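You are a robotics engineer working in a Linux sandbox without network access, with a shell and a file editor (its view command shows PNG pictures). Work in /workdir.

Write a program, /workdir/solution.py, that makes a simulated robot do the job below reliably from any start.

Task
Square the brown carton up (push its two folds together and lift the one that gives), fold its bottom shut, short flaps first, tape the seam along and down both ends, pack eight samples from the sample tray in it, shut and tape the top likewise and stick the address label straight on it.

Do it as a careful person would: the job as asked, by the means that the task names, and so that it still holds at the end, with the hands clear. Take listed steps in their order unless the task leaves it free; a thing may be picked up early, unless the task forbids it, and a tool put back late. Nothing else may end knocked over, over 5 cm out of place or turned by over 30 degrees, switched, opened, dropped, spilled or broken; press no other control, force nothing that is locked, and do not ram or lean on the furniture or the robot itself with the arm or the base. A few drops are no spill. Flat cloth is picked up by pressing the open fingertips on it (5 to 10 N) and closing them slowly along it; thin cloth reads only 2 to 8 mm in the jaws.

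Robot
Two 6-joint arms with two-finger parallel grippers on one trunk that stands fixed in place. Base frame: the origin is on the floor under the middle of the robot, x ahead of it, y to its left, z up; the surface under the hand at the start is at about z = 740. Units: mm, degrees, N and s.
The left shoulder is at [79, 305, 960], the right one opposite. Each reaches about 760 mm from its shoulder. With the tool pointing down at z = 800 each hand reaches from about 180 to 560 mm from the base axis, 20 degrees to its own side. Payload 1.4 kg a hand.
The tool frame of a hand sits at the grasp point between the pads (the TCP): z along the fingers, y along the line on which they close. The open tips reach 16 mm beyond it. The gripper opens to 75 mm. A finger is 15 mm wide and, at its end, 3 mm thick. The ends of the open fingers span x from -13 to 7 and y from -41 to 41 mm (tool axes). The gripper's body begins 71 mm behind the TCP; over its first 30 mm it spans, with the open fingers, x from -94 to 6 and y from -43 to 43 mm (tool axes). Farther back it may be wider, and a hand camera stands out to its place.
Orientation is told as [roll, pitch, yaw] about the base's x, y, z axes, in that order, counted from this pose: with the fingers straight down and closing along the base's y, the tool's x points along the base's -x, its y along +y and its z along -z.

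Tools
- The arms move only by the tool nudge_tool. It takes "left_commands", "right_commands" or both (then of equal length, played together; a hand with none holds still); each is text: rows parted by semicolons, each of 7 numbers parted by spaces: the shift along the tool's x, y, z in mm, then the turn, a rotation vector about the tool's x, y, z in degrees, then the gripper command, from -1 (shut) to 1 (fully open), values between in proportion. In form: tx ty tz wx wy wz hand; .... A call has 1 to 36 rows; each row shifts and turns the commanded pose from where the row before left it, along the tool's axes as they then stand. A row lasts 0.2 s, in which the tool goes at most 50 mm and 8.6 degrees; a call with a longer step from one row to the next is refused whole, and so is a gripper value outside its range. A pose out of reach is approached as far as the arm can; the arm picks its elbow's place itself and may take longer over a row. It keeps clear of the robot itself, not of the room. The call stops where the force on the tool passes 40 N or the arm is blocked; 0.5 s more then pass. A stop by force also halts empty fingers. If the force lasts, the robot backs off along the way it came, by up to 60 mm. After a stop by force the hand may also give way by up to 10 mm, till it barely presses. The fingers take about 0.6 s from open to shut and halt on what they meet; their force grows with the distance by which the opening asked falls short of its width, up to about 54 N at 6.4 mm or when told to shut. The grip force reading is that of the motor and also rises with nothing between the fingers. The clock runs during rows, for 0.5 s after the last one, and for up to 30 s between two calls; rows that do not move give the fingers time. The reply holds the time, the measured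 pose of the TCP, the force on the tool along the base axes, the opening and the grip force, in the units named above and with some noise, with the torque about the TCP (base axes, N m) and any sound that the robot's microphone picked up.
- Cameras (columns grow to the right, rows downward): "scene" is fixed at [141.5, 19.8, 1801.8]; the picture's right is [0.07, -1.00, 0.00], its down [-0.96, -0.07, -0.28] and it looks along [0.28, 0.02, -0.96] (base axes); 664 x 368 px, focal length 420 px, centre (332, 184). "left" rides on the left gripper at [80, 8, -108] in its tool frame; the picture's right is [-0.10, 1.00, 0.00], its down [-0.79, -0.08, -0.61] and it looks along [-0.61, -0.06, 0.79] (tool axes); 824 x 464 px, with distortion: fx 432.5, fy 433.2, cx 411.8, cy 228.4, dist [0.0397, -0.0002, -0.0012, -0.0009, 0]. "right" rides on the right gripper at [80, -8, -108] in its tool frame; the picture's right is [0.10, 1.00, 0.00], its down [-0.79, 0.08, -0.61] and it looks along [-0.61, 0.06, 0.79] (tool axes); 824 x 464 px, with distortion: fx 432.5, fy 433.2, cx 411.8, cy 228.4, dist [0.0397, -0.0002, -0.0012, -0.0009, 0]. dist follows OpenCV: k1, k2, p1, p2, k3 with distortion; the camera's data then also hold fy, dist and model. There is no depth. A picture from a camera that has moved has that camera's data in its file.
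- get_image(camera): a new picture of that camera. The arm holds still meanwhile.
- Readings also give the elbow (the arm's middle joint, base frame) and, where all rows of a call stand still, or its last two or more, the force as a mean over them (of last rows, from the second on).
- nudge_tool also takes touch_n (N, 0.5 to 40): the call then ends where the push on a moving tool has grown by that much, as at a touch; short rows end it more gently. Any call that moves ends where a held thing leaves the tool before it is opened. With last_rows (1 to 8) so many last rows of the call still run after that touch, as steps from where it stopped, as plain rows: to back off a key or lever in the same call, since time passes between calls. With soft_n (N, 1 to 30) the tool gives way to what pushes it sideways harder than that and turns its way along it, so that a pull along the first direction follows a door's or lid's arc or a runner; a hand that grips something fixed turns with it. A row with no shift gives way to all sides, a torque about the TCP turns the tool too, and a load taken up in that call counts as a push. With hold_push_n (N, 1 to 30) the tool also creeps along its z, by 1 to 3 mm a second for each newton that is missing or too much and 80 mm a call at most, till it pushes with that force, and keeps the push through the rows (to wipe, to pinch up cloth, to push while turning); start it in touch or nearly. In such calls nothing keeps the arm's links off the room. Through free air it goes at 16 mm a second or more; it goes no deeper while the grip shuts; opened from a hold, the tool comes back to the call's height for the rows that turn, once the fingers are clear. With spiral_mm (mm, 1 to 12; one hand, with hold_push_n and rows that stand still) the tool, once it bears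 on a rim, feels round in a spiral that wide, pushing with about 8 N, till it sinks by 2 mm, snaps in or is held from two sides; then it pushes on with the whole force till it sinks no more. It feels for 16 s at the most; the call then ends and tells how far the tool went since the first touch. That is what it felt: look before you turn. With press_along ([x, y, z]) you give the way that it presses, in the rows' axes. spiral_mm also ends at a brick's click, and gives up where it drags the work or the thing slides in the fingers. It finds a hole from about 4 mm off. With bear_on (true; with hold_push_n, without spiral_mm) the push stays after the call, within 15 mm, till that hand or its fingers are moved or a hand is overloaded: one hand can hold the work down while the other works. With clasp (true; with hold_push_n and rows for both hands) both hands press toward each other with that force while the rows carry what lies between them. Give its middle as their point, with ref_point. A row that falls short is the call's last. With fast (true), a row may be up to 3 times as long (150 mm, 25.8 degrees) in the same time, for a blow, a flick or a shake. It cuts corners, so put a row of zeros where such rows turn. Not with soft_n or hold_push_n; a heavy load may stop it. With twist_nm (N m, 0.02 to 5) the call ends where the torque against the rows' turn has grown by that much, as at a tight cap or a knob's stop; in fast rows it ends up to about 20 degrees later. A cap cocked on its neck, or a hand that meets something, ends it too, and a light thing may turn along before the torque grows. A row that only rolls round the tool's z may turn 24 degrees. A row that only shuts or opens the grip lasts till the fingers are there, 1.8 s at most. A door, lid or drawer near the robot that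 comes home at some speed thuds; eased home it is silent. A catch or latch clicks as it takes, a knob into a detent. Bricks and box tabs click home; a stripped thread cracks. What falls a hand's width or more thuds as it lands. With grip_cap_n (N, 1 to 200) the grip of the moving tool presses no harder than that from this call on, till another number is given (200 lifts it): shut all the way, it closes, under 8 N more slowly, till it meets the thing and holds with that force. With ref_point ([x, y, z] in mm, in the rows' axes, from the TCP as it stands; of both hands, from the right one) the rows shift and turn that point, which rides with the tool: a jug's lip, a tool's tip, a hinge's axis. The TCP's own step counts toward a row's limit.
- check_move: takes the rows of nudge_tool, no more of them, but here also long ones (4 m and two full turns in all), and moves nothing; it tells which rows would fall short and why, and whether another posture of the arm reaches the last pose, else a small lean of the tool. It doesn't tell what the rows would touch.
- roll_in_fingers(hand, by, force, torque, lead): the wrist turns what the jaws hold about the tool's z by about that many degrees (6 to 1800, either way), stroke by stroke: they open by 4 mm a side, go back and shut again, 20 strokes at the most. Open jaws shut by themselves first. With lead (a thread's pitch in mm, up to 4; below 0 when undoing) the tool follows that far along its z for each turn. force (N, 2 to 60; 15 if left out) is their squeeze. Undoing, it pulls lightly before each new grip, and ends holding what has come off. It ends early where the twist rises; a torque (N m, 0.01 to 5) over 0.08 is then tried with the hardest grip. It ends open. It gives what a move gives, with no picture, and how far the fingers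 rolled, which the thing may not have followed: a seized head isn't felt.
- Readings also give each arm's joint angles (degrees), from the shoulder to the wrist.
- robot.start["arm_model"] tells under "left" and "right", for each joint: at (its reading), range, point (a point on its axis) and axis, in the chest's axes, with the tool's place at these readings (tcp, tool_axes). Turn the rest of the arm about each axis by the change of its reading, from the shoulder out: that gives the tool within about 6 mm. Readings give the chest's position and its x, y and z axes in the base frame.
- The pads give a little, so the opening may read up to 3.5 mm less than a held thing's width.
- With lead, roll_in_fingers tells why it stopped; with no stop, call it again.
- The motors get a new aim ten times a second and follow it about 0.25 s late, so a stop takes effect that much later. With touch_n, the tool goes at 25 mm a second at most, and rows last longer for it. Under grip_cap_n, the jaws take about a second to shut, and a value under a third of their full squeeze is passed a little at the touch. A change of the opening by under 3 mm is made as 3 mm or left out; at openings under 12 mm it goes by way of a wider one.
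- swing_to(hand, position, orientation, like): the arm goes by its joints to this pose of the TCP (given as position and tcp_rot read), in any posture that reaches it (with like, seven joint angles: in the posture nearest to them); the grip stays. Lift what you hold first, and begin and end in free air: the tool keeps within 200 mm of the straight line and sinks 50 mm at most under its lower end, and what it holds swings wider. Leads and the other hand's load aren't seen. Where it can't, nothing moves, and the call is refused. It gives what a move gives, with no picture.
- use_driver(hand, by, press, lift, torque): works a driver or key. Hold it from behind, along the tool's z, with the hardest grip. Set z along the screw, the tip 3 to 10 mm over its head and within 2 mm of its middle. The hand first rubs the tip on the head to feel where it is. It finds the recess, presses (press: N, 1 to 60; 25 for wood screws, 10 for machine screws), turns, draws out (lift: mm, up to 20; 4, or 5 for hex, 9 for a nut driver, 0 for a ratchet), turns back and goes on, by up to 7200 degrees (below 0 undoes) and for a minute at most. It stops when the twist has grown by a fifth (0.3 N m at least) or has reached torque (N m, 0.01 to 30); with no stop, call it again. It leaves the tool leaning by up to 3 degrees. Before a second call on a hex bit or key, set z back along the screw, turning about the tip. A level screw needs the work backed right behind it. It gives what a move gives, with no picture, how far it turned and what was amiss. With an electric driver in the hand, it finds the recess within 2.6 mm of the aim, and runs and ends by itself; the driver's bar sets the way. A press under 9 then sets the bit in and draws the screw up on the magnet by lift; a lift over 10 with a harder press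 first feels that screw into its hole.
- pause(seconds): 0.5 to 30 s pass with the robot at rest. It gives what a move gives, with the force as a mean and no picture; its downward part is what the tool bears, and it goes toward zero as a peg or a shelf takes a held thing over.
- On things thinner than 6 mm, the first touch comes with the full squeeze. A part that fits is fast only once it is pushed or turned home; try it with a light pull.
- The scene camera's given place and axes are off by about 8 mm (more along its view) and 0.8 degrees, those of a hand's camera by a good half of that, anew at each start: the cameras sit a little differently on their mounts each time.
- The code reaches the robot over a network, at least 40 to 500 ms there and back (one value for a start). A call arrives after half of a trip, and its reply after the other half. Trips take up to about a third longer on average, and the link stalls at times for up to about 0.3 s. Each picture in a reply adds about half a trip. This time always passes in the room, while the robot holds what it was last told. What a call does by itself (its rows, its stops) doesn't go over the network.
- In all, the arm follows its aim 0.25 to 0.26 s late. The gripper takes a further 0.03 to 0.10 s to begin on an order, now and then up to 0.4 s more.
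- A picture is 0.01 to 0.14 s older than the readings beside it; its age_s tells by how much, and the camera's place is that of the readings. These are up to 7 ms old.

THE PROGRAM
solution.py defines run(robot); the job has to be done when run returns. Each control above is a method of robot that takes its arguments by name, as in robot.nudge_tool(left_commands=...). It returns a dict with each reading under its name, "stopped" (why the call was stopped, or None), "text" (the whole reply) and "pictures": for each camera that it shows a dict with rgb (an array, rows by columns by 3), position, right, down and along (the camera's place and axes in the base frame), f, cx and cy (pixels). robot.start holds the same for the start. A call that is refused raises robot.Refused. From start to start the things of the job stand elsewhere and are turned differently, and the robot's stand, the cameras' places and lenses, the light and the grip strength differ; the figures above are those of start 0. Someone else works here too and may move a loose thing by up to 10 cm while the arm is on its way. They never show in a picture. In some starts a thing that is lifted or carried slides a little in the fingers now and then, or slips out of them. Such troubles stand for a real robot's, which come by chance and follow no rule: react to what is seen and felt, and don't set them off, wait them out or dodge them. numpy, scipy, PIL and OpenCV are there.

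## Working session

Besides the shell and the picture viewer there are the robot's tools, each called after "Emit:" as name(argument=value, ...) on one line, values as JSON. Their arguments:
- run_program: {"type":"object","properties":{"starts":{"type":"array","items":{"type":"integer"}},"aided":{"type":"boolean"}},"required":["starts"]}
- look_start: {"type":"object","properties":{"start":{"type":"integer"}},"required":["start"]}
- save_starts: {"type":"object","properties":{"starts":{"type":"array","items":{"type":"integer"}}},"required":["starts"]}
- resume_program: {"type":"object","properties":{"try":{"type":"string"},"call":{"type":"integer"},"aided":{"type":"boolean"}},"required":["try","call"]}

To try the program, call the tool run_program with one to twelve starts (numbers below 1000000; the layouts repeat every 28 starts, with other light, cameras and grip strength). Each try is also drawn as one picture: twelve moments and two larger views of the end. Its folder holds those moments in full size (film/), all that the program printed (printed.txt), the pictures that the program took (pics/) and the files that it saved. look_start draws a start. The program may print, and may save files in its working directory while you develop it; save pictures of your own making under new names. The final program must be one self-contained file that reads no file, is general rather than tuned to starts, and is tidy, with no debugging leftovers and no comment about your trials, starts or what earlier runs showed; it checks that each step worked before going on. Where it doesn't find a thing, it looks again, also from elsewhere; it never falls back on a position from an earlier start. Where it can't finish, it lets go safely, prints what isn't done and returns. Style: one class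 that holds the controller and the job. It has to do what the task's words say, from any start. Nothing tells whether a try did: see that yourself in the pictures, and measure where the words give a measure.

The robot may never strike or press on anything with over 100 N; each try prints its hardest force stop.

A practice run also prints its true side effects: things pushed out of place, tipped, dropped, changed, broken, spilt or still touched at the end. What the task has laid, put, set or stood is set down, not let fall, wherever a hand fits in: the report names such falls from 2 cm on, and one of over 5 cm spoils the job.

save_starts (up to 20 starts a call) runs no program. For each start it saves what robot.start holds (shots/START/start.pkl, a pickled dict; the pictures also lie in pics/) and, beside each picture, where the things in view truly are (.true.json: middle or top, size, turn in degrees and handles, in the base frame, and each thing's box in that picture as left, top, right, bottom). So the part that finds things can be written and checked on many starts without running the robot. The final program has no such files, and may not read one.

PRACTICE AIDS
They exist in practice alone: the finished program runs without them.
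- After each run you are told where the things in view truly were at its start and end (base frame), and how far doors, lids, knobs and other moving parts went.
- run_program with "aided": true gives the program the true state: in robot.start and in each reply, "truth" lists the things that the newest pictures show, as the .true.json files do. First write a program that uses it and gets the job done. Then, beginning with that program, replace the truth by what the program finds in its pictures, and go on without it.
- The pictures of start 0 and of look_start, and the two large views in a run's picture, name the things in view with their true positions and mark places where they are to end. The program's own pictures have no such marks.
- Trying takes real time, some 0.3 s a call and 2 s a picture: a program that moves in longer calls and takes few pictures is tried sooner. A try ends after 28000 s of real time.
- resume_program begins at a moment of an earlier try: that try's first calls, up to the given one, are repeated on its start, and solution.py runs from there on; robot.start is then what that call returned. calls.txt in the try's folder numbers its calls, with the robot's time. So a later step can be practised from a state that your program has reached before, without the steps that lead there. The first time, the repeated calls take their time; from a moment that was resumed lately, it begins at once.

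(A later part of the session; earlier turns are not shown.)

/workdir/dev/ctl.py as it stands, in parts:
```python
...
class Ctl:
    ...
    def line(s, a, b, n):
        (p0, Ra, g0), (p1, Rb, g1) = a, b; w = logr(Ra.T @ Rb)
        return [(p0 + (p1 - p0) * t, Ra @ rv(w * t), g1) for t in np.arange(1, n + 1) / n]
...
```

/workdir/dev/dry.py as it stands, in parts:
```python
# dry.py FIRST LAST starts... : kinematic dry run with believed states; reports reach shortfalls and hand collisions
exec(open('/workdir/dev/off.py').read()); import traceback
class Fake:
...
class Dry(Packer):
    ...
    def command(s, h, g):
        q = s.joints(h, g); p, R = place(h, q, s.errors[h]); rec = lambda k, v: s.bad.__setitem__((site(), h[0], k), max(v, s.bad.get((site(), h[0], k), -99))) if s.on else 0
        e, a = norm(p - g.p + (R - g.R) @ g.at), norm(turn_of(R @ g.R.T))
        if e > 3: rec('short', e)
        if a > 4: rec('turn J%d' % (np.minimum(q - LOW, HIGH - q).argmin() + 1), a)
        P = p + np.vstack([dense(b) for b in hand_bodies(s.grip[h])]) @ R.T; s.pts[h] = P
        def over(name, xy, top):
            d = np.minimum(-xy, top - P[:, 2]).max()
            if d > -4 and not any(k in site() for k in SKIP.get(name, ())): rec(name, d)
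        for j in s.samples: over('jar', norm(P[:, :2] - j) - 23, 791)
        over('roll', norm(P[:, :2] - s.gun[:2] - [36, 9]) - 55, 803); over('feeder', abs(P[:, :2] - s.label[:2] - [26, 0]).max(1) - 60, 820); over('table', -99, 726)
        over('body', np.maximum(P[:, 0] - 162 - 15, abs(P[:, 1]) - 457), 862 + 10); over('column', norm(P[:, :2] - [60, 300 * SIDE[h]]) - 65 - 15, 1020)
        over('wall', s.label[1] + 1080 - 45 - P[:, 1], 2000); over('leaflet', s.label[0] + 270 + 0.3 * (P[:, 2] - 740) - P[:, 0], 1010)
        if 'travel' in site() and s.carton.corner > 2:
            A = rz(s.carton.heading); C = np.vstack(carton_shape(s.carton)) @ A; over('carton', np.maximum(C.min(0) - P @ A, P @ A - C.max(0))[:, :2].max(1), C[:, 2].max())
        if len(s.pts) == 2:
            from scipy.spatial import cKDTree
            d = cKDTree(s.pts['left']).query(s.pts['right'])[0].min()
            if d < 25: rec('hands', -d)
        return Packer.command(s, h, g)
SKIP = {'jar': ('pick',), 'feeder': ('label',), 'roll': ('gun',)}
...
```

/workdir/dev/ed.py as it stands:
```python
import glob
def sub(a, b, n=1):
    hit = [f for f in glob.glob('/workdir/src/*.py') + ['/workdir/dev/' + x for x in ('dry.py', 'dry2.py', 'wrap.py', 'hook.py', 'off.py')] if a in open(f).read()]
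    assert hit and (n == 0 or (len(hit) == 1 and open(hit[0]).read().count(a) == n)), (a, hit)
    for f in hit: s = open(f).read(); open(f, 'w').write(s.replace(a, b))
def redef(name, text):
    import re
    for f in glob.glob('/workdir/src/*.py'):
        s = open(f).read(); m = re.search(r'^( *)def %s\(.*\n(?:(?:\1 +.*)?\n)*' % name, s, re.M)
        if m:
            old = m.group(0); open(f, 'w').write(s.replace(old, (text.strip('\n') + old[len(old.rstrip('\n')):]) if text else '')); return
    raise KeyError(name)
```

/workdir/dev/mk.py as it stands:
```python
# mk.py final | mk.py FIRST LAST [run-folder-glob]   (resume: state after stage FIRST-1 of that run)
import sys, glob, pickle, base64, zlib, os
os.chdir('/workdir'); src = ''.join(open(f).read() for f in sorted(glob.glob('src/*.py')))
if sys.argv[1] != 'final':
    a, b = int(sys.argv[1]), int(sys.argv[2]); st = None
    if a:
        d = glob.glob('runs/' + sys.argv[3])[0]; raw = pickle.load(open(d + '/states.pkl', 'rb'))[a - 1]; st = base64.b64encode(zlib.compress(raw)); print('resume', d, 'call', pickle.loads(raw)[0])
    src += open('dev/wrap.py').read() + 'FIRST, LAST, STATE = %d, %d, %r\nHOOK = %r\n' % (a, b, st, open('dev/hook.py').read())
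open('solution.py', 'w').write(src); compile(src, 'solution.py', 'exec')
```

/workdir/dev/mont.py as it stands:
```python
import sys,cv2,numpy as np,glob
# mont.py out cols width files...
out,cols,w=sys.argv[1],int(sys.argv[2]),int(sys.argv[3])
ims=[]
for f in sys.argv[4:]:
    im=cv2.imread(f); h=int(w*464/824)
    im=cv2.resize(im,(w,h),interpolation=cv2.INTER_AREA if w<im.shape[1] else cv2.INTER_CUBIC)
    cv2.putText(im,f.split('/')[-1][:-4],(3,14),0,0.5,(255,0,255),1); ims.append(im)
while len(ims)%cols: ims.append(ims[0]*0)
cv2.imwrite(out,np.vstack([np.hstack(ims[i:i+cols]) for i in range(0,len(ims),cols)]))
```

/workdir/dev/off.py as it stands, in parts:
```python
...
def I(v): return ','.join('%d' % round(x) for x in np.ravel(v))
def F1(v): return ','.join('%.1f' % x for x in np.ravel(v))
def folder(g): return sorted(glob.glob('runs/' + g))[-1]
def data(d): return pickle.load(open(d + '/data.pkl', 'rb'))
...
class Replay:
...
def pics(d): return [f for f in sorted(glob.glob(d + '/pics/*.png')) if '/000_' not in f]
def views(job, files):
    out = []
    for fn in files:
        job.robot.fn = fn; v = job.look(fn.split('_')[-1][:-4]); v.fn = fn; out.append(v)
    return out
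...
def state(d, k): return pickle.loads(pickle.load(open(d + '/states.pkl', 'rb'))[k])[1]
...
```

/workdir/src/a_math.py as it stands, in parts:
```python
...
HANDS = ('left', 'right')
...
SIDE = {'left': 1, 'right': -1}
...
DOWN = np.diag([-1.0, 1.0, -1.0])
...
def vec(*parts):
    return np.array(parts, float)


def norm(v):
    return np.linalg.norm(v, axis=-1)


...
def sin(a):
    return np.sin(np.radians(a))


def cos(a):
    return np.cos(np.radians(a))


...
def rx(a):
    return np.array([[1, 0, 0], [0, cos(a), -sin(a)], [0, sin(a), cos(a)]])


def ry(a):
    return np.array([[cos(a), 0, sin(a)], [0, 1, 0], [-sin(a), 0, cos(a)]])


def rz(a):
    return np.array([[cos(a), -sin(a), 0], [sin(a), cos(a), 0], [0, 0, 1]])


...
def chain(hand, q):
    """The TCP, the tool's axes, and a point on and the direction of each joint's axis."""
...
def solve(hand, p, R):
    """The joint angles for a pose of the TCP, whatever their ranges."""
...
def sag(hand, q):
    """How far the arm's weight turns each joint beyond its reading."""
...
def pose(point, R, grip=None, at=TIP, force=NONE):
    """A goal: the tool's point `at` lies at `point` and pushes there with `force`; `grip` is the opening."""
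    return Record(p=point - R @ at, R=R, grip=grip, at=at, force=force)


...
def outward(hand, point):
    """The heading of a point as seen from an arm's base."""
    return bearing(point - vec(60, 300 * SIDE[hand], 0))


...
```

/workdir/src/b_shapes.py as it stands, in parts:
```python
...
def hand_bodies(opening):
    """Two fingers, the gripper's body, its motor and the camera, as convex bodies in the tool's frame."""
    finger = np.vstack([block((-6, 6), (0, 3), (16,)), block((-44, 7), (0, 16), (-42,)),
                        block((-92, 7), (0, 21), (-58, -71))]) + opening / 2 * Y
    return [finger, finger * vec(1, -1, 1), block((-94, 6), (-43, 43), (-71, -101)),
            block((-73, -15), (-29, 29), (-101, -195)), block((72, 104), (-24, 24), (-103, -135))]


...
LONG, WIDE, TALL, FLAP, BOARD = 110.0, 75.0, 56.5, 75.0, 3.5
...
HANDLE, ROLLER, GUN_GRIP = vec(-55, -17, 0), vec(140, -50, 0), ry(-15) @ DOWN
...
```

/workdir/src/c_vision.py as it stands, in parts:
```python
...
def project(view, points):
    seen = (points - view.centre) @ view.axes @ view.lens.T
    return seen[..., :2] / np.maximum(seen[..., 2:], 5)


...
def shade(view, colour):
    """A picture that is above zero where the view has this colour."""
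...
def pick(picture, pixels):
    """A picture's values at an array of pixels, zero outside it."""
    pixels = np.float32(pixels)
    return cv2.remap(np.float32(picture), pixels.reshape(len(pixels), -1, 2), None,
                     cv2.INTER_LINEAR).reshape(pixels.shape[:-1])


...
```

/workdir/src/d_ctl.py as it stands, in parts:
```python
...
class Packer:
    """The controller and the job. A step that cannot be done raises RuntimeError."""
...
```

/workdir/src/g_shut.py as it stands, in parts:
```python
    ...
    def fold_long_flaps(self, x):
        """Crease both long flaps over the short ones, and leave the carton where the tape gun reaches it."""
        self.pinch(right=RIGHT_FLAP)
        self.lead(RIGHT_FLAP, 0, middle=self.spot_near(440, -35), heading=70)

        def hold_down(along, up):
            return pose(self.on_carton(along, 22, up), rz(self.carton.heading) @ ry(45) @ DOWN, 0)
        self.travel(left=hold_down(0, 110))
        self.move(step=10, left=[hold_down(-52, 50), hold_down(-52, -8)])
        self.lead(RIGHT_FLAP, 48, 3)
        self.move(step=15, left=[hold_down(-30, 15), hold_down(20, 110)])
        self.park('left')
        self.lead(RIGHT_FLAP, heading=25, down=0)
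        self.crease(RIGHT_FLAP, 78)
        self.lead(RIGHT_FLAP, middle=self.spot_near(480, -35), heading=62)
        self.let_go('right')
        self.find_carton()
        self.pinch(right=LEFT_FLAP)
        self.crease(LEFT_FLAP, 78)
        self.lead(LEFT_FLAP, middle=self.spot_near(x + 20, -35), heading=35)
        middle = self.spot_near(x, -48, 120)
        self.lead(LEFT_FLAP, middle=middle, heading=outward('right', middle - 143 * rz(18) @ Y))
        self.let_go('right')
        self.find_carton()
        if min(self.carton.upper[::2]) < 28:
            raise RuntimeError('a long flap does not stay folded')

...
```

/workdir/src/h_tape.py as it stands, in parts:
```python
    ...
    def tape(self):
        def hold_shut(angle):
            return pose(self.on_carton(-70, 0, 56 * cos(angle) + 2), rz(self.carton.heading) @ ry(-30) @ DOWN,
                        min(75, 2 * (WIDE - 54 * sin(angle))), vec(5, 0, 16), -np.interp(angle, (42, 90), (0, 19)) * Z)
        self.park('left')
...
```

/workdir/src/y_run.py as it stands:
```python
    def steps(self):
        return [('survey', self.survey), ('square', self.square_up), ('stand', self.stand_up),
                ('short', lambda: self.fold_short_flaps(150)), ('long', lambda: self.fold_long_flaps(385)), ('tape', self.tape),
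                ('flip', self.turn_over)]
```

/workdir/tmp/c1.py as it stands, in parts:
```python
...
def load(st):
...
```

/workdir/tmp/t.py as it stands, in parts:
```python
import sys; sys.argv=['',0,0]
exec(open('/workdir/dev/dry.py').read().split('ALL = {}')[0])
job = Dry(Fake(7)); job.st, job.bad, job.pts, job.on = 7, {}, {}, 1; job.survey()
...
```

```bash
cd /workdir
cat > dev/arms.py <<'E'
def balls(h, q, grip=75, load=None):
    "spheres (x,y,z,r) and names for an arm"
    p, R, P, A = chain(h, q); out = SIDE[h] * A[4]; o = []
    def cap(n, a, b, r): o.extend((n, np.r_[a + t * (b - a), r]) for t in np.linspace(0, 1, int(norm(b - a) / 15) + 2))
    F = rz(-SIDE[h] * q[0]) @ ry(q[1] + q[2] - 90)
    cap('upper', P[1], P[2], 36); cap('fore', P[2] + 60 * F[:, 2] + 30 * F[:, 0], P[3], 33); cap('elbow', P[2], P[2] + 60 * F[:, 2] + 30 * F[:, 0], 42)
    cap('J4', P[3] - 15 * A[3], P[3] + 15 * A[3], 33); cap('link', P[3], P[4] + 65 * out, 28); cap('J5', P[4] + 50 * out, P[4] + 75 * out, 32); cap('J6', P[4] - 10 * R[:, 2], P[4] + 50 * R[:, 2], 30)
    c = p + R @ vec(88, 8 * SIDE[h], -119); cap('cam', c, c, 22)
    for b in hand_bodies(grip)[:3]:
        for i, j in combinations(range(len(b)), 2):
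            if np.sum(abs(b[i] - b[j]) > 1e-6) <= 1 or i < 4: o.extend(('hand', np.r_[p + R @ (b[i] + t * (b[j] - b[i])), 0]) for t in (0, .33, .67, 1))
    if load and load.weight > 4:
        G = lambda *v: p + R @ ((vec(*v) - HANDLE) @ GUN_GRIP)
        cap('handle', G(-140, -17, 0), G(-26, -17, 0), 17); cap('gun', G(60, -25, 0), G(125, -35, 0), 32)
        for a in range(0, 360, 45): c = G(36 + 30 * cos(a), 9 + 30 * sin(a), 0); cap('roll', c, c, 29)
    return [n for n, _ in o], np.array([v for _, v in o])
def apart(L, Rr):
    from scipy.spatial.distance import cdist
    D = cdist(L[1][:, :3], Rr[1][:, :3]) - L[1][:, 3:] - Rr[1][:, 3]; i, j = np.unravel_index(D.argmin(), D.shape); return D[i, j], L[0][i] + '-' + Rr[0][j]
E
cat > tmp/t4.py <<'E'
exec(open('dev/off.py').read()); exec(open('dev/arms.py').read()); W=Record(weight=4.6)
for r,n in (('076',153),('076',152),('074',150),('073',152),('073',153),('073',158),('073',159),('073',165)):
    c=[c for c in data(folder(r+'*')) if c['n']==n][0]; q={h:np.delete(c['r'][h+'_joint angles'],2) for h in HANDS}
    print(r,n,apart(balls('left',q['left'],44),balls('right',q['right'],22,W)))
def Q(C,hd,s,up,om):
    M=rz(hd); g=pose(C+M@vec(s,0,up), M@ry(om)@rx(90)@GUN_GRIP,0,(ROLLER-HANDLE)@GUN_GRIP); return solve('right',g.p,g.R)
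for x,top in ((385,931),(405,857)):
  for d in (143,152):
    C=vec(x+(d-143)*1.5,-45,top); hd=outward('right',C-d*rz(18)@Y); Rs=[balls('right',Q(C,hd,*s),22,W) for s in ((150,95,60),(150,30,64),(126,-46,72),(124,0,66),(100,12,60),(75,12,60))]
    for s0,yaw,pitch in ((-70,0,30),(-70,-20,30),(-70,-20,45),(-70,-30,45),(-70,-20,55),(-70,0,55),(-70,-30,55)):
        g=pose(C+rz(hd)@vec(s0,0,0),rz(hd+yaw)@ry(-pitch)@DOWN,44,vec(5,0,16)); q=solve('left',g.p,g.R); L=balls('left',q,44)
        print(top,d,s0,yaw,pitch,I(q),'cam',I(g.p+g.R@vec(88,8,-119)),' '.join('%.0f%s'%apart(L,r) for r in Rs))
E
python tmp/t4.py
```

```text
076 153 (np.float64(49.656307959226964), 'J5-elbow')
076 152 (np.float64(49.46323555681343), 'J5-elbow')
074 150 (np.float64(-7.35594633449854), 'J5-handle')
073 152 (np.float64(47.588272395926694), 'J5-fore')
073 153 (np.float64(10.32632168796529), 'J5-hand')
073 158 (np.float64(66.63638314179414), 'hand-roll')
073 159 (np.float64(115.2657054428411), 'hand-roll')
073 165 (np.float64(60.573849992833786), 'hand-roll')
931 143 -70 0 30 61,36,64,73,119,77 cam 183,-102,1006 26J5-elbow 17J5-elbow 22J5-elbow 46J5-elbow 46J4-handle 22J4-handle
931 143 -70 -20 30 60,29,77,58,115,54 cam 179,-53,1006 44J5-elbow 36J5-elbow 39J5-elbow 58J5-elbow 52J5-hand 28J5-hand
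931 143 -70 -20 45 66,22,91,43,129,55 cam 165,-53,968 48J5-elbow 49J5-elbow 47J5-elbow 54J5-elbow 88J5-elbow 65hand-roll
931 143 -70 -30 45 64,18,99,32,124,42 cam 169,-26,968 68J5-elbow 68J5-elbow 67J5-elbow 73J5-elbow 81hand-roll 58hand-roll
931 143 -70 -20 55 69,20,100,31,139,54 cam 161,-53,940 61J5-elbow 67J5-elbow 61J5-elbow 64J5-elbow 89J5-upper 86hand-roll
931 143 -70 0 55 70,36,74,68,145,87 cam 165,-107,940 13J5-upper 13J5-upper 13J5-upper 24J5-upper 57J5-upper 71J5-upper
931 143 -70 -30 55 68,14,109,18,133,40 cam 165,-25,940 86J5-elbow 90J5-elbow 86J5-elbow 88J5-elbow 100hand-handle 78hand-roll
931 152 -70 0 30 59,36,64,71,119,73 cam 195,-95,1006 36J5-elbow 26J5-elbow 30J5-elbow 55J5-elbow 48J4-handle 24J4-handle
931 152 -70 -20 30 58,29,76,56,114,50 cam 193,-47,1006 54J5-elbow 45J5-elbow 46J5-elbow 66J5-fore 48J5-hand 24J5-hand
931 152 -70 -20 45 64,22,92,39,128,50 cam 178,-46,968 55J5-elbow 55J5-elbow 54J5-elbow 63J5-elbow 88hand-hand 65hand-roll
931 152 -70 -30 45 62,17,99,30,122,38 cam 184,-19,968 76J5-elbow 74J5-elbow 74J5-elbow 82J5-elbow 81hand-roll 58hand-roll
931 152 -70 -20 55 67,19,102,27,137,48 cam 174,-45,940 67J5-elbow 71J5-elbow 67J5-elbow 70J5-elbow 98J5-elbow 86hand-roll
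931 152 -70 0 55 69,34,77,62,145,81 cam 177,-100,940 20J5-upper 20J5-upper 19J5-upper 31J5-upper 67J5-upper 75hand-hand
931 152 -70 -30 55 65,14,110,15,130,36 cam 180,-18,940 93J5-elbow 95J5-elbow 93J5-elbow 96J5-elbow 100hand-handle 78hand-roll
857 143 -70 0 30 59,39,76,56,119,74 cam 202,-99,932 65J5-elbow 57J5-elbow 42J5-elbow 78J5-elbow 48J4-handle 23J4-handle
857 143 -70 -20 30 58,33,87,41,114,51 cam 199,-50,932 73J5-elbow 67J5-elbow 54J5-elbow 85J5-elbow 49J5-hand 25J5-hand
857 143 -70 -20 45 63,28,101,25,128,51 cam 185,-49,894 72J5-elbow 67J5-elbow 58J5-elbow 81J5-elbow 88hand-hand 65hand-roll
857 143 -70 -30 45 62,24,108,15,122,39 cam 190,-23,894 87J5-elbow 83J5-elbow 76J5-elbow 95J5-elbow 81hand-roll 58hand-roll
857 143 -70 -20 55 66,26,109,12,137,49 cam 181,-49,866 81J5-upper 77J5-upper 72J5-upper 87J5-upper 106hand-hand 86hand-roll
857 143 -70 0 55 68,39,85,48,145,81 cam 184,-104,866 49J5-upper 44J5-upper 34J5-upper 57J5-upper 88J5-upper 75hand-hand
857 143 -70 -30 55 65,22,117,-1,130,36 cam 186,-22,866 104J5-elbow 101J5-elbow 95J5-elbow 110J5-upper 100hand-handle 78hand-roll
857 152 -70 0 30 57,40,76,55,118,70 cam 214,-92,932 69J5-elbow 63J5-elbow 49J5-elbow 81J5-fore 45J5-hand 20J5-hand
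857 152 -70 -20 30 56,34,86,40,113,47 cam 213,-44,932 80J5-elbow 74J5-elbow 61J5-elbow 86J5-fore 46J5-hand 22J5-hand
857 152 -70 -20 45 61,28,101,22,126,47 cam 198,-43,894 76J5-elbow 72J5-elbow 64J5-elbow 87J5-elbow 88hand-hand 65hand-roll
857 152 -70 -30 45 60,24,108,13,120,35 cam 204,-16,894 93J5-elbow 89J5-elbow 82J5-elbow 102J5-elbow 81hand-roll 58hand-roll
857 152 -70 -20 55 64,26,110,8,135,44 cam 194,-42,866 88J5-elbow 84J5-elbow 78J5-elbow 96J5-upper 106hand-hand 86hand-roll
857 152 -70 0 55 66,38,88,42,144,75 cam 196,-97,866 53J5-upper 48J5-upper 38J5-upper 64J5-upper 93hand-hand 75hand-hand
857 152 -70 -30 55 62,22,118,-4,127,32 cam 200,-15,866 109J5-elbow 106J5-elbow 101J5-elbow 117J5-elbow 100hand-handle 78hand-roll
```

```bash
cd /workdir && python - <<'E'
exec(open('dev/off.py').read()); exec(open('dev/arms.py').read())
d=folder('076*'); st=state(d,4); job=Packer.__new__(Packer); vars(job).update(st); job.robot=Replay(d)
c=[c for c in data(d) if c['n']==153][0]; job.reply=c['r']; print(c['r']['left_joint angles'],c['r']['right_joint angles'], c['r']['left_force'], c['r']['right_force'], c['r']['left_position'], F1(st['errors']['left']))
v=views(job,[f for f in pics(d) if 'scene' in f][-1:])[0]; im=cv2.resize(v.rgb,None,fx=4,fy=4,interpolation=cv2.INTER_CUBIC); im2=im.copy()
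for h in HANDS:
    q=np.delete(c['r'][h+'_joint angles'],2); q=q+sag(h,q)+st['errors'][h][:6]
    for n,b in zip(*balls(h,q,40,Record(weight=4.6) if h=='right' else None)):
        p=b[:3]+st['errors'][h][6:9]; u=project(v,p)*4; r=b[3]*v.lens[0,0]/((p-v.centre)@v.axes[:,2])*4
        cv2.circle(im2,np.int32(u),int(r)+1,(0,255,0),1)
cv2.imwrite('tmp/a.png',cv2.resize(np.hstack([im[150:1350,1000:2200],im2[150:1350,1000:2200]]),None,fx=.55,fy=.55,interpolation=cv2.INTER_AREA)[...,::-1])
E
```

```text
[58.1, 37.8, 0.0, 61.2, 79.7, 116.6, 77.2] [15.4, 48.1, 0.0, 45.8, 67.7, 15.0, 83.7] [-0.4, 0.2, 13.3] [4.8, -0.9, -3.8] [317.1, -45.1, 947.6] 0.4,-0.4,0.6,0.3,-0.7,1.5,-6.9,1.5,-0.5,0.0,-0.7,0.1,-0.7,-2.3,0.1,0.5,0.4,0.1
```

View /workdir/tmp/a.png

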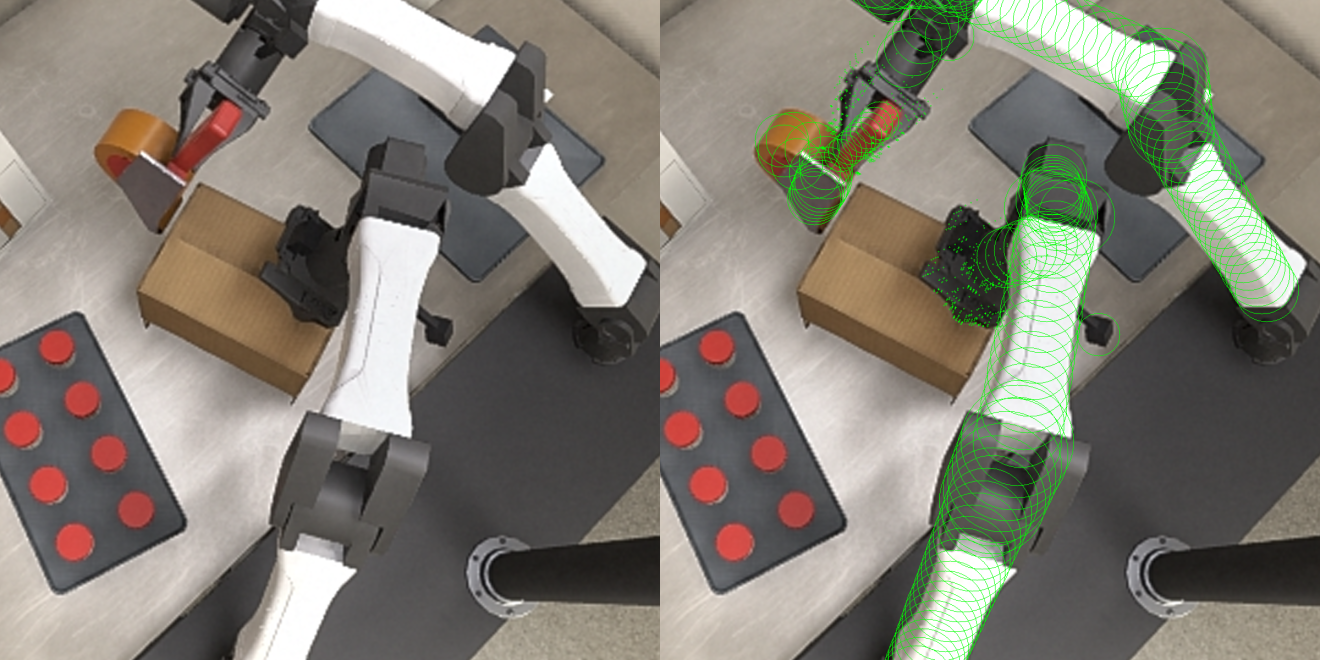

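```bash
cd /workdir && python - <<'E'
s=open('dev/arms.py').read()
s=s.replace("cap('elbow', P[2], P[2] + 60 * F[:, 2] + 30 * F[:, 0], 42)","[cap('elbow', P[2] + w * A[2], P[2] + w * A[2] + 55 * F[:, 2] + 40 * F[:, 0], 40) for w in (-22, 22)]")
open('dev/arms.py','w').write(s)
s=open('dev/dry.py').read()
a=s.index("        if len(s.pts) == 2:"); b=s.index("        return Packer.command")
s=s[:a]+"""        s.pts[h] = balls(h, q, s.grip[h], s.load[h])
        if len(s.pts) == 2 and s.on:
            d, name = apart(s.pts['left'], s.pts['right'])
            if d < 28: rec(name, -d)
"""+s[b:]
s=s.replace("; s.pts[h] = P","").replace("import traceback","import traceback; exec(open('dev/arms.py').read())",1)
open('dev/dry.py','w').write(s)
exec(open('dev/ed.py').read())
sub("""rz(self.carton.heading) @ ry(-30) @ DOWN,
                        min(75, 2 * (WIDE - 54 * sin(angle))),""","""rz(self.carton.heading - 26) @ ry(-45) @ DOWN,
                        min(75, 2.2 * (WIDE - 54 * sin(angle))),""")
sub("middle - 143 * rz(18)","middle - 148 * rz(18)"); sub("self.fold_long_flaps(385)","self.fold_long_flaps(392)")
E
python dev/dry.py 1 6 22 3
```

```text
t 388.59999999999997
square_up:807/squeeze:788 r roll 22:-3
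square_up:807/squeeze:790 r roll 22:-3
square_up:807/squeeze:791 r roll 22:-1 3:-4
square_up:807/squeeze:796 l jar 22:-3
tip_over:837/travel:603 l carton 22:32 3:10
fold_short_flaps:867/travel:603 l carton 22:10 3:10
fold_short_flaps:867/travel:603 r carton 22:10 3:10
<genexpr>:844/tip_over:836 l turn J3 22:7 3:11
line_up:752/travel:603 l column 3:1
line_up:764/travel:603 l column 3:1
square_up:807/squeeze:799 r turn J3 3:11
square_up:807/squeeze:801 r turn J3 3:11
tip_over:837/travel:603 r carton 3:63
tip_over:837/travel:603 l turn J3 3:5
```

```bash
cd /workdir && python dev/mk.py 4 6 071_start22
```

```text
resume runs/071_start22 call 108
```

Emit:
resume_program(try="071_start22", call=108, aided=true)

```text
start 22: the program ran to its end; ended at 536 s after 106 calls; force stops 0; side effects: none; picture: runs/077_start22/film.png
truly, at the start (base frame, mm): brown carton middle [409.0, 0.0, 742.0], turned -80.0 degrees; sample middle [466.0, 299.0, 768.0], turned -114.0 degrees; brown carton inside top [360.0, -8.0, 818.0], turned -80.0 degrees; sample middle [294.0, 258.0, 768.0], turned -110.0 degrees; sample middle [391.0, 319.0, 768.0], turned -103.0 degrees; sample middle [315.0, 339.0, 768.0], turned -117.0 degrees; sample middle [369.0, 238.0, 768.0], turned -96.0 degrees; sample middle [520.0, 198.0, 768.0], turned -93.0 degrees; sample middle [444.0, 218.0, 768.0], turned -107.0 degrees; sample middle [541.0, 279.0, 768.0], turned -100.0 degrees; address label middle [385.0, -514.0, 820.0], turned -90.0 degrees; brown carton front bottom flap middle [316.0, -16.0, 742.0], turned to 0.0 degrees (shut 90.0, open 0.0); brown carton left bottom flap middle [314.0, 19.0, 748.0], turned to 0.0 degrees (shut 90.0, open 0.0); sample tray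 middle [417.0, 268.0, 746.0], turned -105.0 degrees; brown carton back bottom flap middle [342.0, -164.0, 751.0], turned to 0.0 degrees (shut 90.0, open 0.0); brown carton left wall middle [403.0, 35.0, 748.0], turned to 2.0 degrees (shut 90.0, open 0.0)
truly, at the end (base frame, mm): brown carton middle [440.0, 64.0, 797.0], turned 1.0 degrees; sample middle [466.0, 299.0, 768.0], turned -114.0 degrees; sample middle [294.0, 258.0, 768.0], turned -110.0 degrees; sample middle [391.0, 319.0, 768.0], turned -103.0 degrees; sample middle [315.0, 339.0, 768.0], turned -117.0 degrees; sample middle [369.0, 238.0, 768.0], turned -96.0 degrees; sample middle [520.0, 198.0, 768.0], turned -93.0 degrees; sample middle [444.0, 218.0, 768.0], turned -107.0 degrees; sample middle [541.0, 279.0, 768.0], turned -100.0 degrees; address label middle [385.0, -514.0, 820.0], turned -90.0 degrees; brown carton front top flap middle [440.0, 63.0, 891.0], turned to 1.4 degrees (shut 90.0, open 0.0); brown carton left top flap middle [329.0, -14.0, 887.0], turned to 1.2 degrees (shut 90.0, open 0.0); brown carton back top flap middle [441.0, -88.0, 891.0], turned to 1.4 degrees (shut 90.0, open 0.0); brown carton left wall middle [329.0, -14.0, 797.0], turned to 90.2 degrees (shut 90.0, open 0.0); brown carton back wall middle [441.0, -89.0, 797.0], turned to 89.8 degrees (shut 90.0, open 0.0); brown carton left bottom flap middle [367.0, -14.0, 746.0], turned to 89.9 degrees (shut 90.0, open 0.0)
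truly, parts that move: brown carton front bottom flap turns from 90 (shut) to 0 (open) degrees: 0 at the start, -4.8 to 90.3 on the way, 90.3 at the end; brown carton left bottom flap turns from 90 (shut) to 0 (open) degrees: 0 at the start, 0 to 90.3 on the way, 89.9 at the end; brown carton back bottom flap turns from 90 (shut) to 0 (open) degrees: 0 at the start, -0.8 to 90.4 on the way, 90.2 at the end; brown carton left wall turns from 90 (shut) to 0 (open) degrees: 2 at the start, 2 to 90.2 on the way, 90.2 at the end; brown carton right bottom flap turns from 90 (shut) to 0 (open) degrees: 86.4 at the start, 86.3 to 95.9 on the way, 90 at the end; brown carton right wall turns from 90 (shut) to 0 (open) degrees: 87.4 at the start, 87.4 to 90.3 on the way, 90.2 at the end; brown carton back wall turns from 90 (shut) to 0 (open) degrees: 92.6 at the start, 89.7 to 92.6 on the way, 89.8 at the end; brown carton right top flap turns from 90 (shut) to 0 (open) degrees: 0 at the start, 0 to 0 on the way, 0 at the end
done
```

```bash
cd /workdir && cat runs/077_start22/log.txt | cut -c1-200
```

```text
== 4 long #108 t246
#128 carton 485,-39,872 hd 59.5 cor 87.2 42,84,-2,85 ok 0.86/1 | T ('434,8,871', -120.0) fb:-1 rb:88 lb:84 bb:42
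#142 carton 393,-43,872 hd 18.6 cor 89.7 42,84,43,85 ok 0.94/1 | T ('382,36,871', -161.0) fb:42 rb:86 bb:40 lb:86
== 5 tape #142 t372
#152 roll 150,30,64 rips 0 lag 0,1,4 F -4,1,-5  T om 63 roller 146,0,30 c 382,34,-161 q 43,63,12,89 rb:90 fb:90 bb:90
#153 roll 142,-44,70 rips 0 lag 0,2,3 F 7,-2,-3  T om 69 roller 138,3,-45 c 382,34,-161 q 45,65,13,85 rb:90 fb:90 bb:90
#154 roll 126,-46,72 rips 0 lag 6,1,7 F -3,2,-5  T om 70 roller 128,5,-43 c 382,34,-161 q 44,71,13,80 rb:90 fb:90 bb:90
#155 roll 126,-46,72,-7 rips 0 lag 1,4,7 F 11,-2,-4  T om 70 roller 128,5,-44 c 382,34,-161 q 44,72,12,81 rb:90 fb:90 bb:90
#156 roll 125,-25,71,-7,-1 rips 1 lag -1,6,8 F 2,3,-5  T om 68 roller 125,6,-20 c 382,34,-161 q 43,73,11,82 rb:90 fb:90 bb:90
#157 roll 125,-8,68,-6,-1 rips 0 lag -2,6,5 F 6,1,-5  T om 67 roller 125,6,-6 c 382,34,-161 q 45,72,11,81 rb:90 fb:90 bb:90
#158 roll 124,0,66,-5 rips 1 lag -9,10,9 F 6,-2,0  T om 66 roller 117,12,6 c 382,34,-161 q 47,74,10,79 rb:90 fb:90 bb:90
#159 roll 119,9,63,-4,4 rips 0 lag -9,8,1 F 7,-2,0  T om 63 roller 115,6,7 c 382,34,-161 q 57,66,11,80 rb:90 fb:90 bb:90
#160 roll 110,12,60,-2,9 rips 0 lag 2,-1,-6 F 3,1,3  T om 58 roller 117,3,6 c 382,34,-161 q 67,60,13,77 rb:90 fb:90 bb:90
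#161 roll 80,12,60,-3,10 rips 0 lag 3,-2,-3 F 2,-1,6  T om 55 roller 96,4,10 c 382,34,-161 q 78,57,13,76 rb:90 fb:90 bb:90
#164 roll 20,12,58,-3,10 rips 2 lag -17,8,-1 F 3,-1,7  T om 59 roller 13,11,11 c 382,34,-161 q 98,56,11,74 fb:90 rb:90 bb:90 lb:90
#165 roll -40,12,52,-3,10 rips 2 lag -14,7,-2 F 2,0,6  T om 53 roller -45,8,11 c 382,34,-161 q 116,55,10,67 fb:90 rb:90 bb:90 lb:90
#166 roll -95,12,48,-3,10 rips 2 lag -13,4,-3 F 1,2,5  T om 49 roller -99,5,11 c 382,34,-161 q 128,63,10,56 fb:90 rb:90 bb:90 lb:90
#169 roll -108,12,44,-2,5 rips 0 lag -8,2,-2 F 0,1,2  T om 45 roller -109,5,11 c 382,34,-161 q 132,66,9,48 fb:90 lb:90 bb:90 rb:90
#170 roll -135,14,42,-1 rips 0 lag -6,-1,-4 F 0,1,-4  T om 44 roller -137,0,9 c 382,34,-161 q 135,76,9,37 fb:90 lb:90 bb:90 rb:90
#171 roll -135,-5,40 rips 0 lag -2,-2,0 F 1,-1,-3  T om 41 roller -133,0,-7 c 382,33,-161 q 140,74,9,31 fb:90 lb:90 bb:90 rb:90
#172 roll -125,-5,38,5 rips 1 lag -4,2,4 F -5,0,-3  T om 39 roller -125,3,-3 c 382,33,-161 q 141,68,7,34 fb:90 lb:90 bb:90 rb:90
#173 roll -125,-52,38,7,1 rips 1 lag -3,2,3 F -5,0,-2  T om 40 roller -125,3,-52 c 382,33,-161 q 150,56,7,33 fb:90 lb:90 bb:90 rb:90
#174 roll -125,-52,44,6,1 rips 0 lag -3,0,1 F -4,-1,-4  T om 46 roller -127,3,-55 c 383,33,-161 q 146,56,9,41 fb:90 lb:90 bb:90 rb:90
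#175 roll -125,-52,48,6,1 rips 0 lag -2,0,1 F -7,-2,-4 snap T om 50 roller -127,5,-55 c 383,33,-161 q 143,54,10,48 fb:90 lb:90 bb:90 rb:90
#188 carton 393,-45,872 hd 18.7 cor 88.9 92,90,91,89 ok 0.91/1 | T ('383,33,871', -161.0) rb:90 fb:90 bb:90
== 6 flip #188 t480
#201 carton 454,-19,853 hd -0.1 cor 90.3 92,90,91,89 ok 0.92/2 | T ('467,64,854', 91.0) rt:0 ft:-1 bt:1 fb:90
#214 carton 427,-17,798 hd -0.2 cor 90.1 3,3,5,-1 ok 0.90/2 | T ('440,64,797', 1.0) ft:1 lt:1 bt:1 lw:90 lb:90
== done #214 t535
```

```bash
cd /workdir
ls runs/077_start22/pics/*.png | tail -9; python dev/mont.py tmp/a.png 2 700 $(ls runs/077_start22/pics/*.png | tail -9 | head -6)
```

```text
runs/077_start22/pics/219_left.png
runs/077_start22/pics/220_right.png
runs/077_start22/pics/221_scene.png
runs/077_start22/pics/233_left.png
runs/077_start22/pics/234_right.png
runs/077_start22/pics/235_scene.png
runs/077_start22/pics/247_left.png
runs/077_start22/pics/248_right.png
runs/077_start22/pics/249_scene.png
```

View /workdir/tmp/a.png

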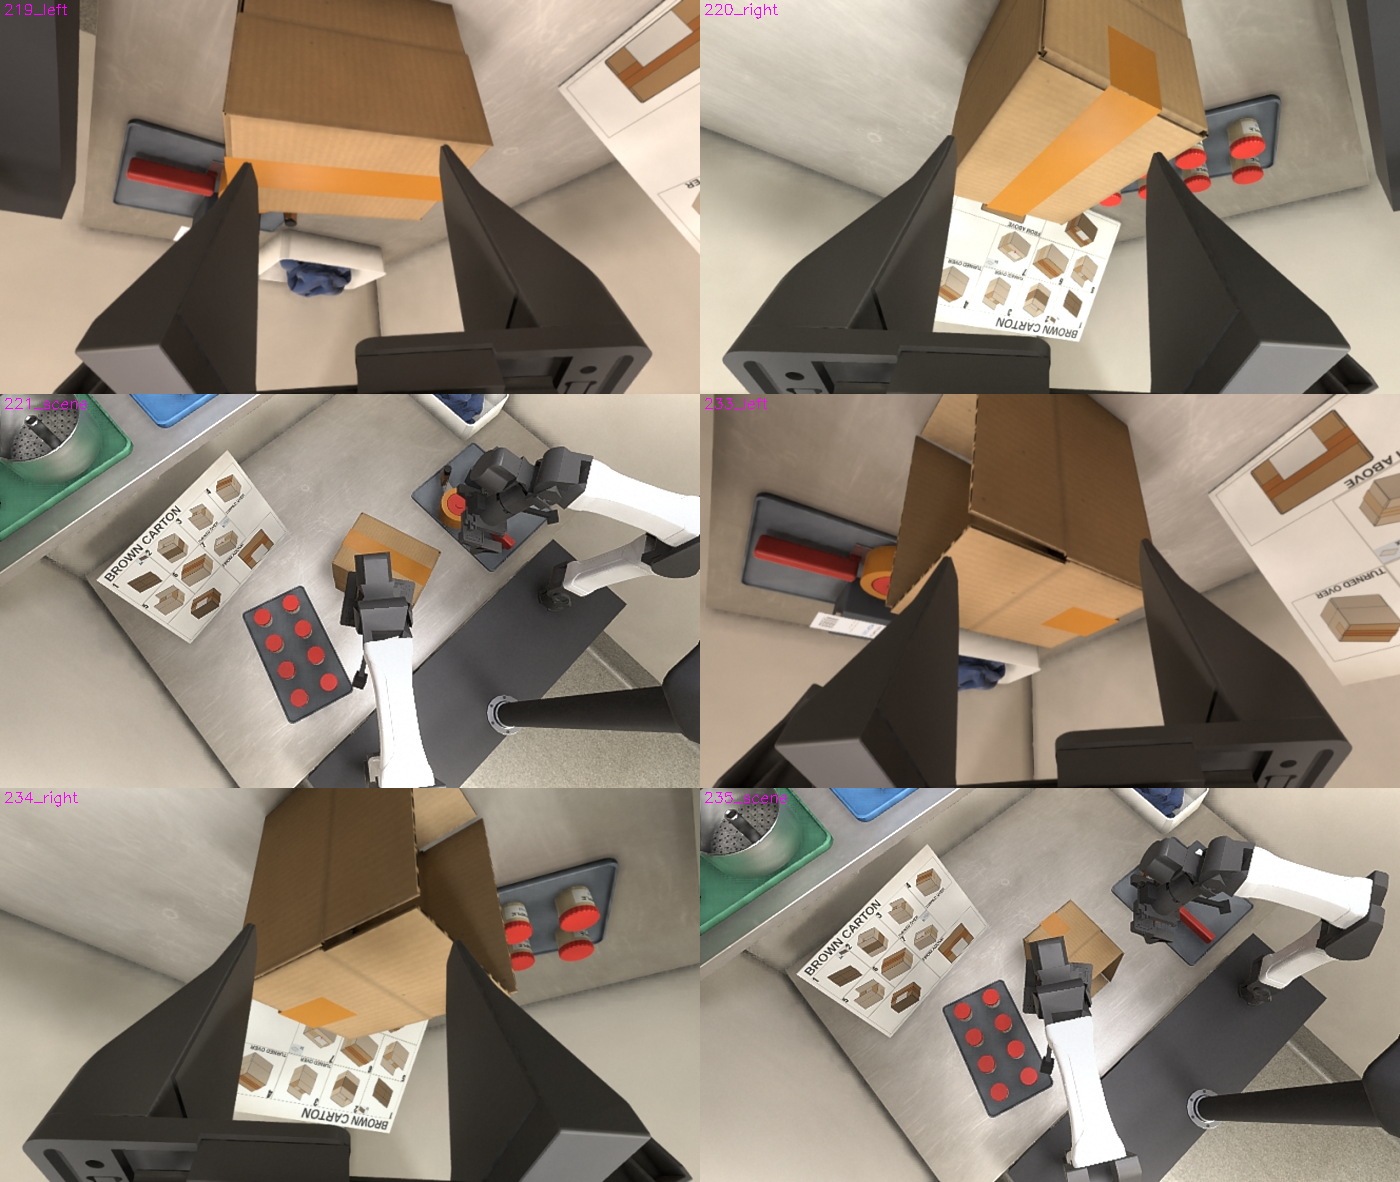

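```bash
cd /workdir && cat > tmp/t5.py <<'E'
exec(open('dev/off.py').read())
def face(d,k,files,end,up):
    st=state(d,k); job=Packer.__new__(Packer); vars(job).update(st); job.robot=Replay(d); o=[]
    for v in views(job,files):
        c=job.carton; u,w=np.meshgrid(np.arange(-90,90,.5),np.arange(80,-80,-.5)); P=c.middle+np.stack([u*0+end*113.5,u,w*up],-1)@rz(c.heading).T
        px=np.float32(project(v,P)); im=cv2.remap(v.rgb,px,None,cv2.INTER_LINEAR); m=pick(shade(v,'tape'),px)>0
        for dd in (0,20,40,60): cv2.line(im,(0,40+2*dd),(30,40+2*dd),(0,0,255),1)
        im2=im.copy(); im2[m]=(0,255,0); o.append(np.vstack([im,im2]))
        print(v.fn[-13:],'tape',I(np.median(im[60:120,160:200].reshape(-1,3)*v.balance,0)),'card',I(np.median(im[60:120,70:110].reshape(-1,3)*v.balance,0)))
    return o
d=folder('077*'); p=pics(d)
cv2.imwrite('tmp/a.png',np.hstack(face(d,5,p[-8:-7],-1,1)+face(d,6,p[-3:-1],-1,-1))[...,::-1])
E
python tmp/t5.py
```

```text
220_right.png tape 165,101,36 card 163,125,79
/247_left.png tape 139,98,63 card 108,82,53
248_right.png tape 142,100,63 card 0,0,0
```

View /workdir/tmp/a.png

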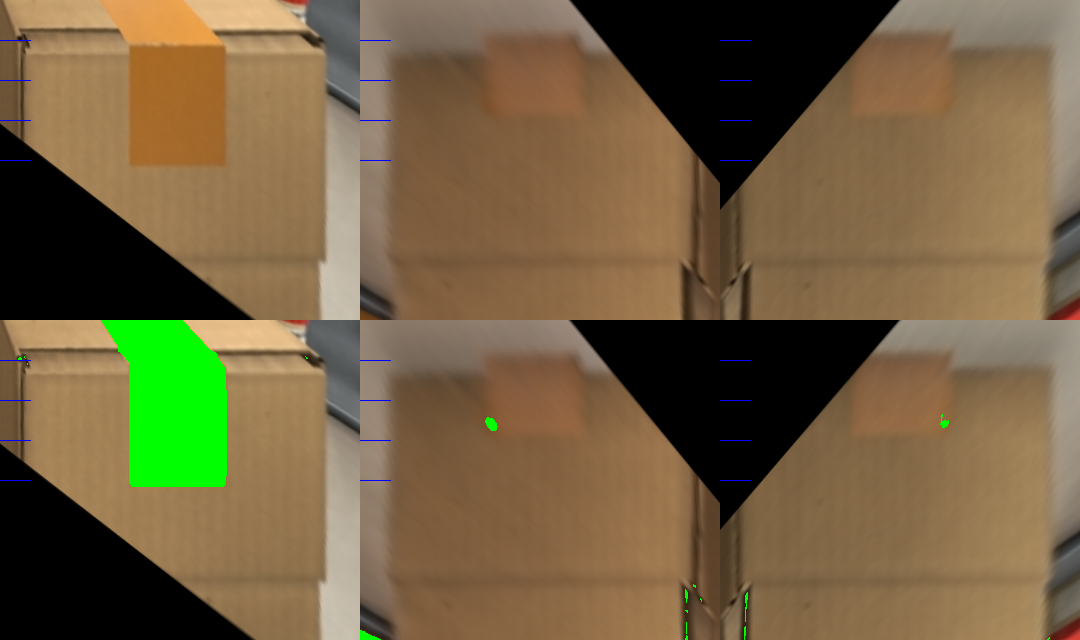

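```bash
cd /workdir
sed -n '/^def run/,$p' dev/e16.py | cut -c1-250; sed -n '/^def run/,$p' dev/e18.py | cut -c1-250; grep -n "" runs/045_start25/log.txt | cut -c1-150 | head -20
```

```text
def run(robot):
    c = Ctl(robot); R = LR(); tip = V(378 + 14, -514, 820 - 4); p = tip - R @ V(0, 0, 16)
    def st(): c.tr(['label'], ('centre', 'yaw', 'tilt', 'foot_top_z'))
    c.jgo(right=(p + V(-45, -25, 40), R, -0.2)); c.pic('scene'); c.go(right=(p + V(-35, -20, 0), R, -0.2)); c.pic('right')
    c.go(right=(p, R), step=8); st(); c.go(right=(p, R, -1), grip_cap_n=15); st(); c.pic('right')
    c.go(right=(p + V(0, 0, 15), R), step=4); st(); c.pic('right')
    c.go(right=(p + V(0, 0, 40), R), step=4); st()
    c.go(right=(p + V(0, 0, 90), R), step=8); st(); c.pic('right')
    c.go(right=(V(380, -400, 1020), R)); c.jgo(right=(V(360, -90, 1000), LR(18))); st()
    c.jgo(left=(*c.view('left', (410, -70, 980), rpy(0, -45, -72), 260, 18), 1)); c.pic('left'); c.pic('right')
def run(robot):
    c = Ctl(robot); C = V(424, -34, 930.5); M = rz(20)
    def st():
        t = c.T('label'); t and c.say('     label', I(M.T @ (t['centre'] - C)), t['yaw'], t['tilt'], t['foot_top_z']); c.tr(['inside'], ('top', 'yaw'))
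    def P(s, z, g=-1, tilt=24, y=-34): R = LR(18, tilt); return C + M @ V(s, y, z - 3.7) - R @ V(0, 0, 16), R, g
    def B(s, y, z, F=0, g=-1, k=55): R = M @ ry(-10) @ frame(V(0, -np.cos(np.radians(k)), -np.sin(np.radians(k))), x=V(0, 1, -1)); return load('left', C + M @ V(s, y, z) - R @ V(3, 0, 16), R, (0, 0, -F), (0, 0, 16)) + (g,)
    c.go(left=[B(40, 40, 40), B(40, -25, 25), B(40, -25, 2), B(40, -25, 2, 12)], step=8); st()
    c.go(right=P(-43, 11, -0.7)); st()
    for d in (15, 30, 45, 60):
        c.go(right=P(-43 - d, 11 + d / 10, -0.7), step=4); st()
        if d in (30, 60): c.pic('right'); c.pic('scene')
    c.go(right=[P(-110, 50, -0.7, y=-60), P(-110, 50, -0.7, y=-160)])
    for s in (0, -42):
        p = M.T @ (c.pose('left')[0] - C); c.quiet = True
        c.go(left=[B(p[0], -25, 25), B(s, -34, 25), B(s, -34, 2), B(s, -34, 2, 8), B(s, -34, 2), B(s, -34, 25)], step=8); st()
    c.go(left=(*c.view('left', C + M @ V(-10, -34, 10), rpy(0, -35, -70), 260, 4), 1)); c.pic('left'); c.pic('scene'); c.r = c.robot.pause(seconds=5); st()
1:#162 r 332,-547,859 72,10,-62 e -2,0,-2 0,0,0 F 0,-1,0 w30 
2:#164 r 343,-542,819 72,10,-61 e -1,0,-1 0,0,0 F -1,2,2 w30 
3:#166 r 377,-522,817 72,10,-61 e -2,0,-4 0,0,0 F 0,-3,-2 w30 
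4:      T address label:435,-514,820 -90 0 819,821
5:#167 r 378,-522,821 73,10,-62 e -1,0,0 0,-1,0 F -1,-2,1 w5 
6:      T address label:435,-514,823 -90 0 820,825
7:#169 r 377,-523,823 70,9,-62 e -2,-1,-12 -2,1,0 F 2,-2,-5 w6 
8:      T address label:435,-514,824 -90 0 820,827
9:#171 r 376,-527,831 66,6,-61 e -3,-5,-30 -6,4,1 F 6,-2,-14 w6 
10:      T address label:435,-516,828 -88 2 821,835
11:#172 r 378,-522,906 72,10,-62 e -1,0,-5 -1,0,0 F 1,-2,-1 w0 
12:      T address label:434,-514,881 -88 34 851,910
13:#174 r 379,-399,1019 73,10,-61 e -1,1,-1 0,0,0 F 1,-3,0 w0 
14:#175 r 360,-91,998 72,10,-44 e 0,-1,-2 0,0,0 F 2,0,0 w0 
15:      T address label:405,-71,970 -70 34 941,1000
16:#176 l 370,26,1070 0,-45,-71 e -1,1,0 0,0,0 F -1,1,0 w75 
```

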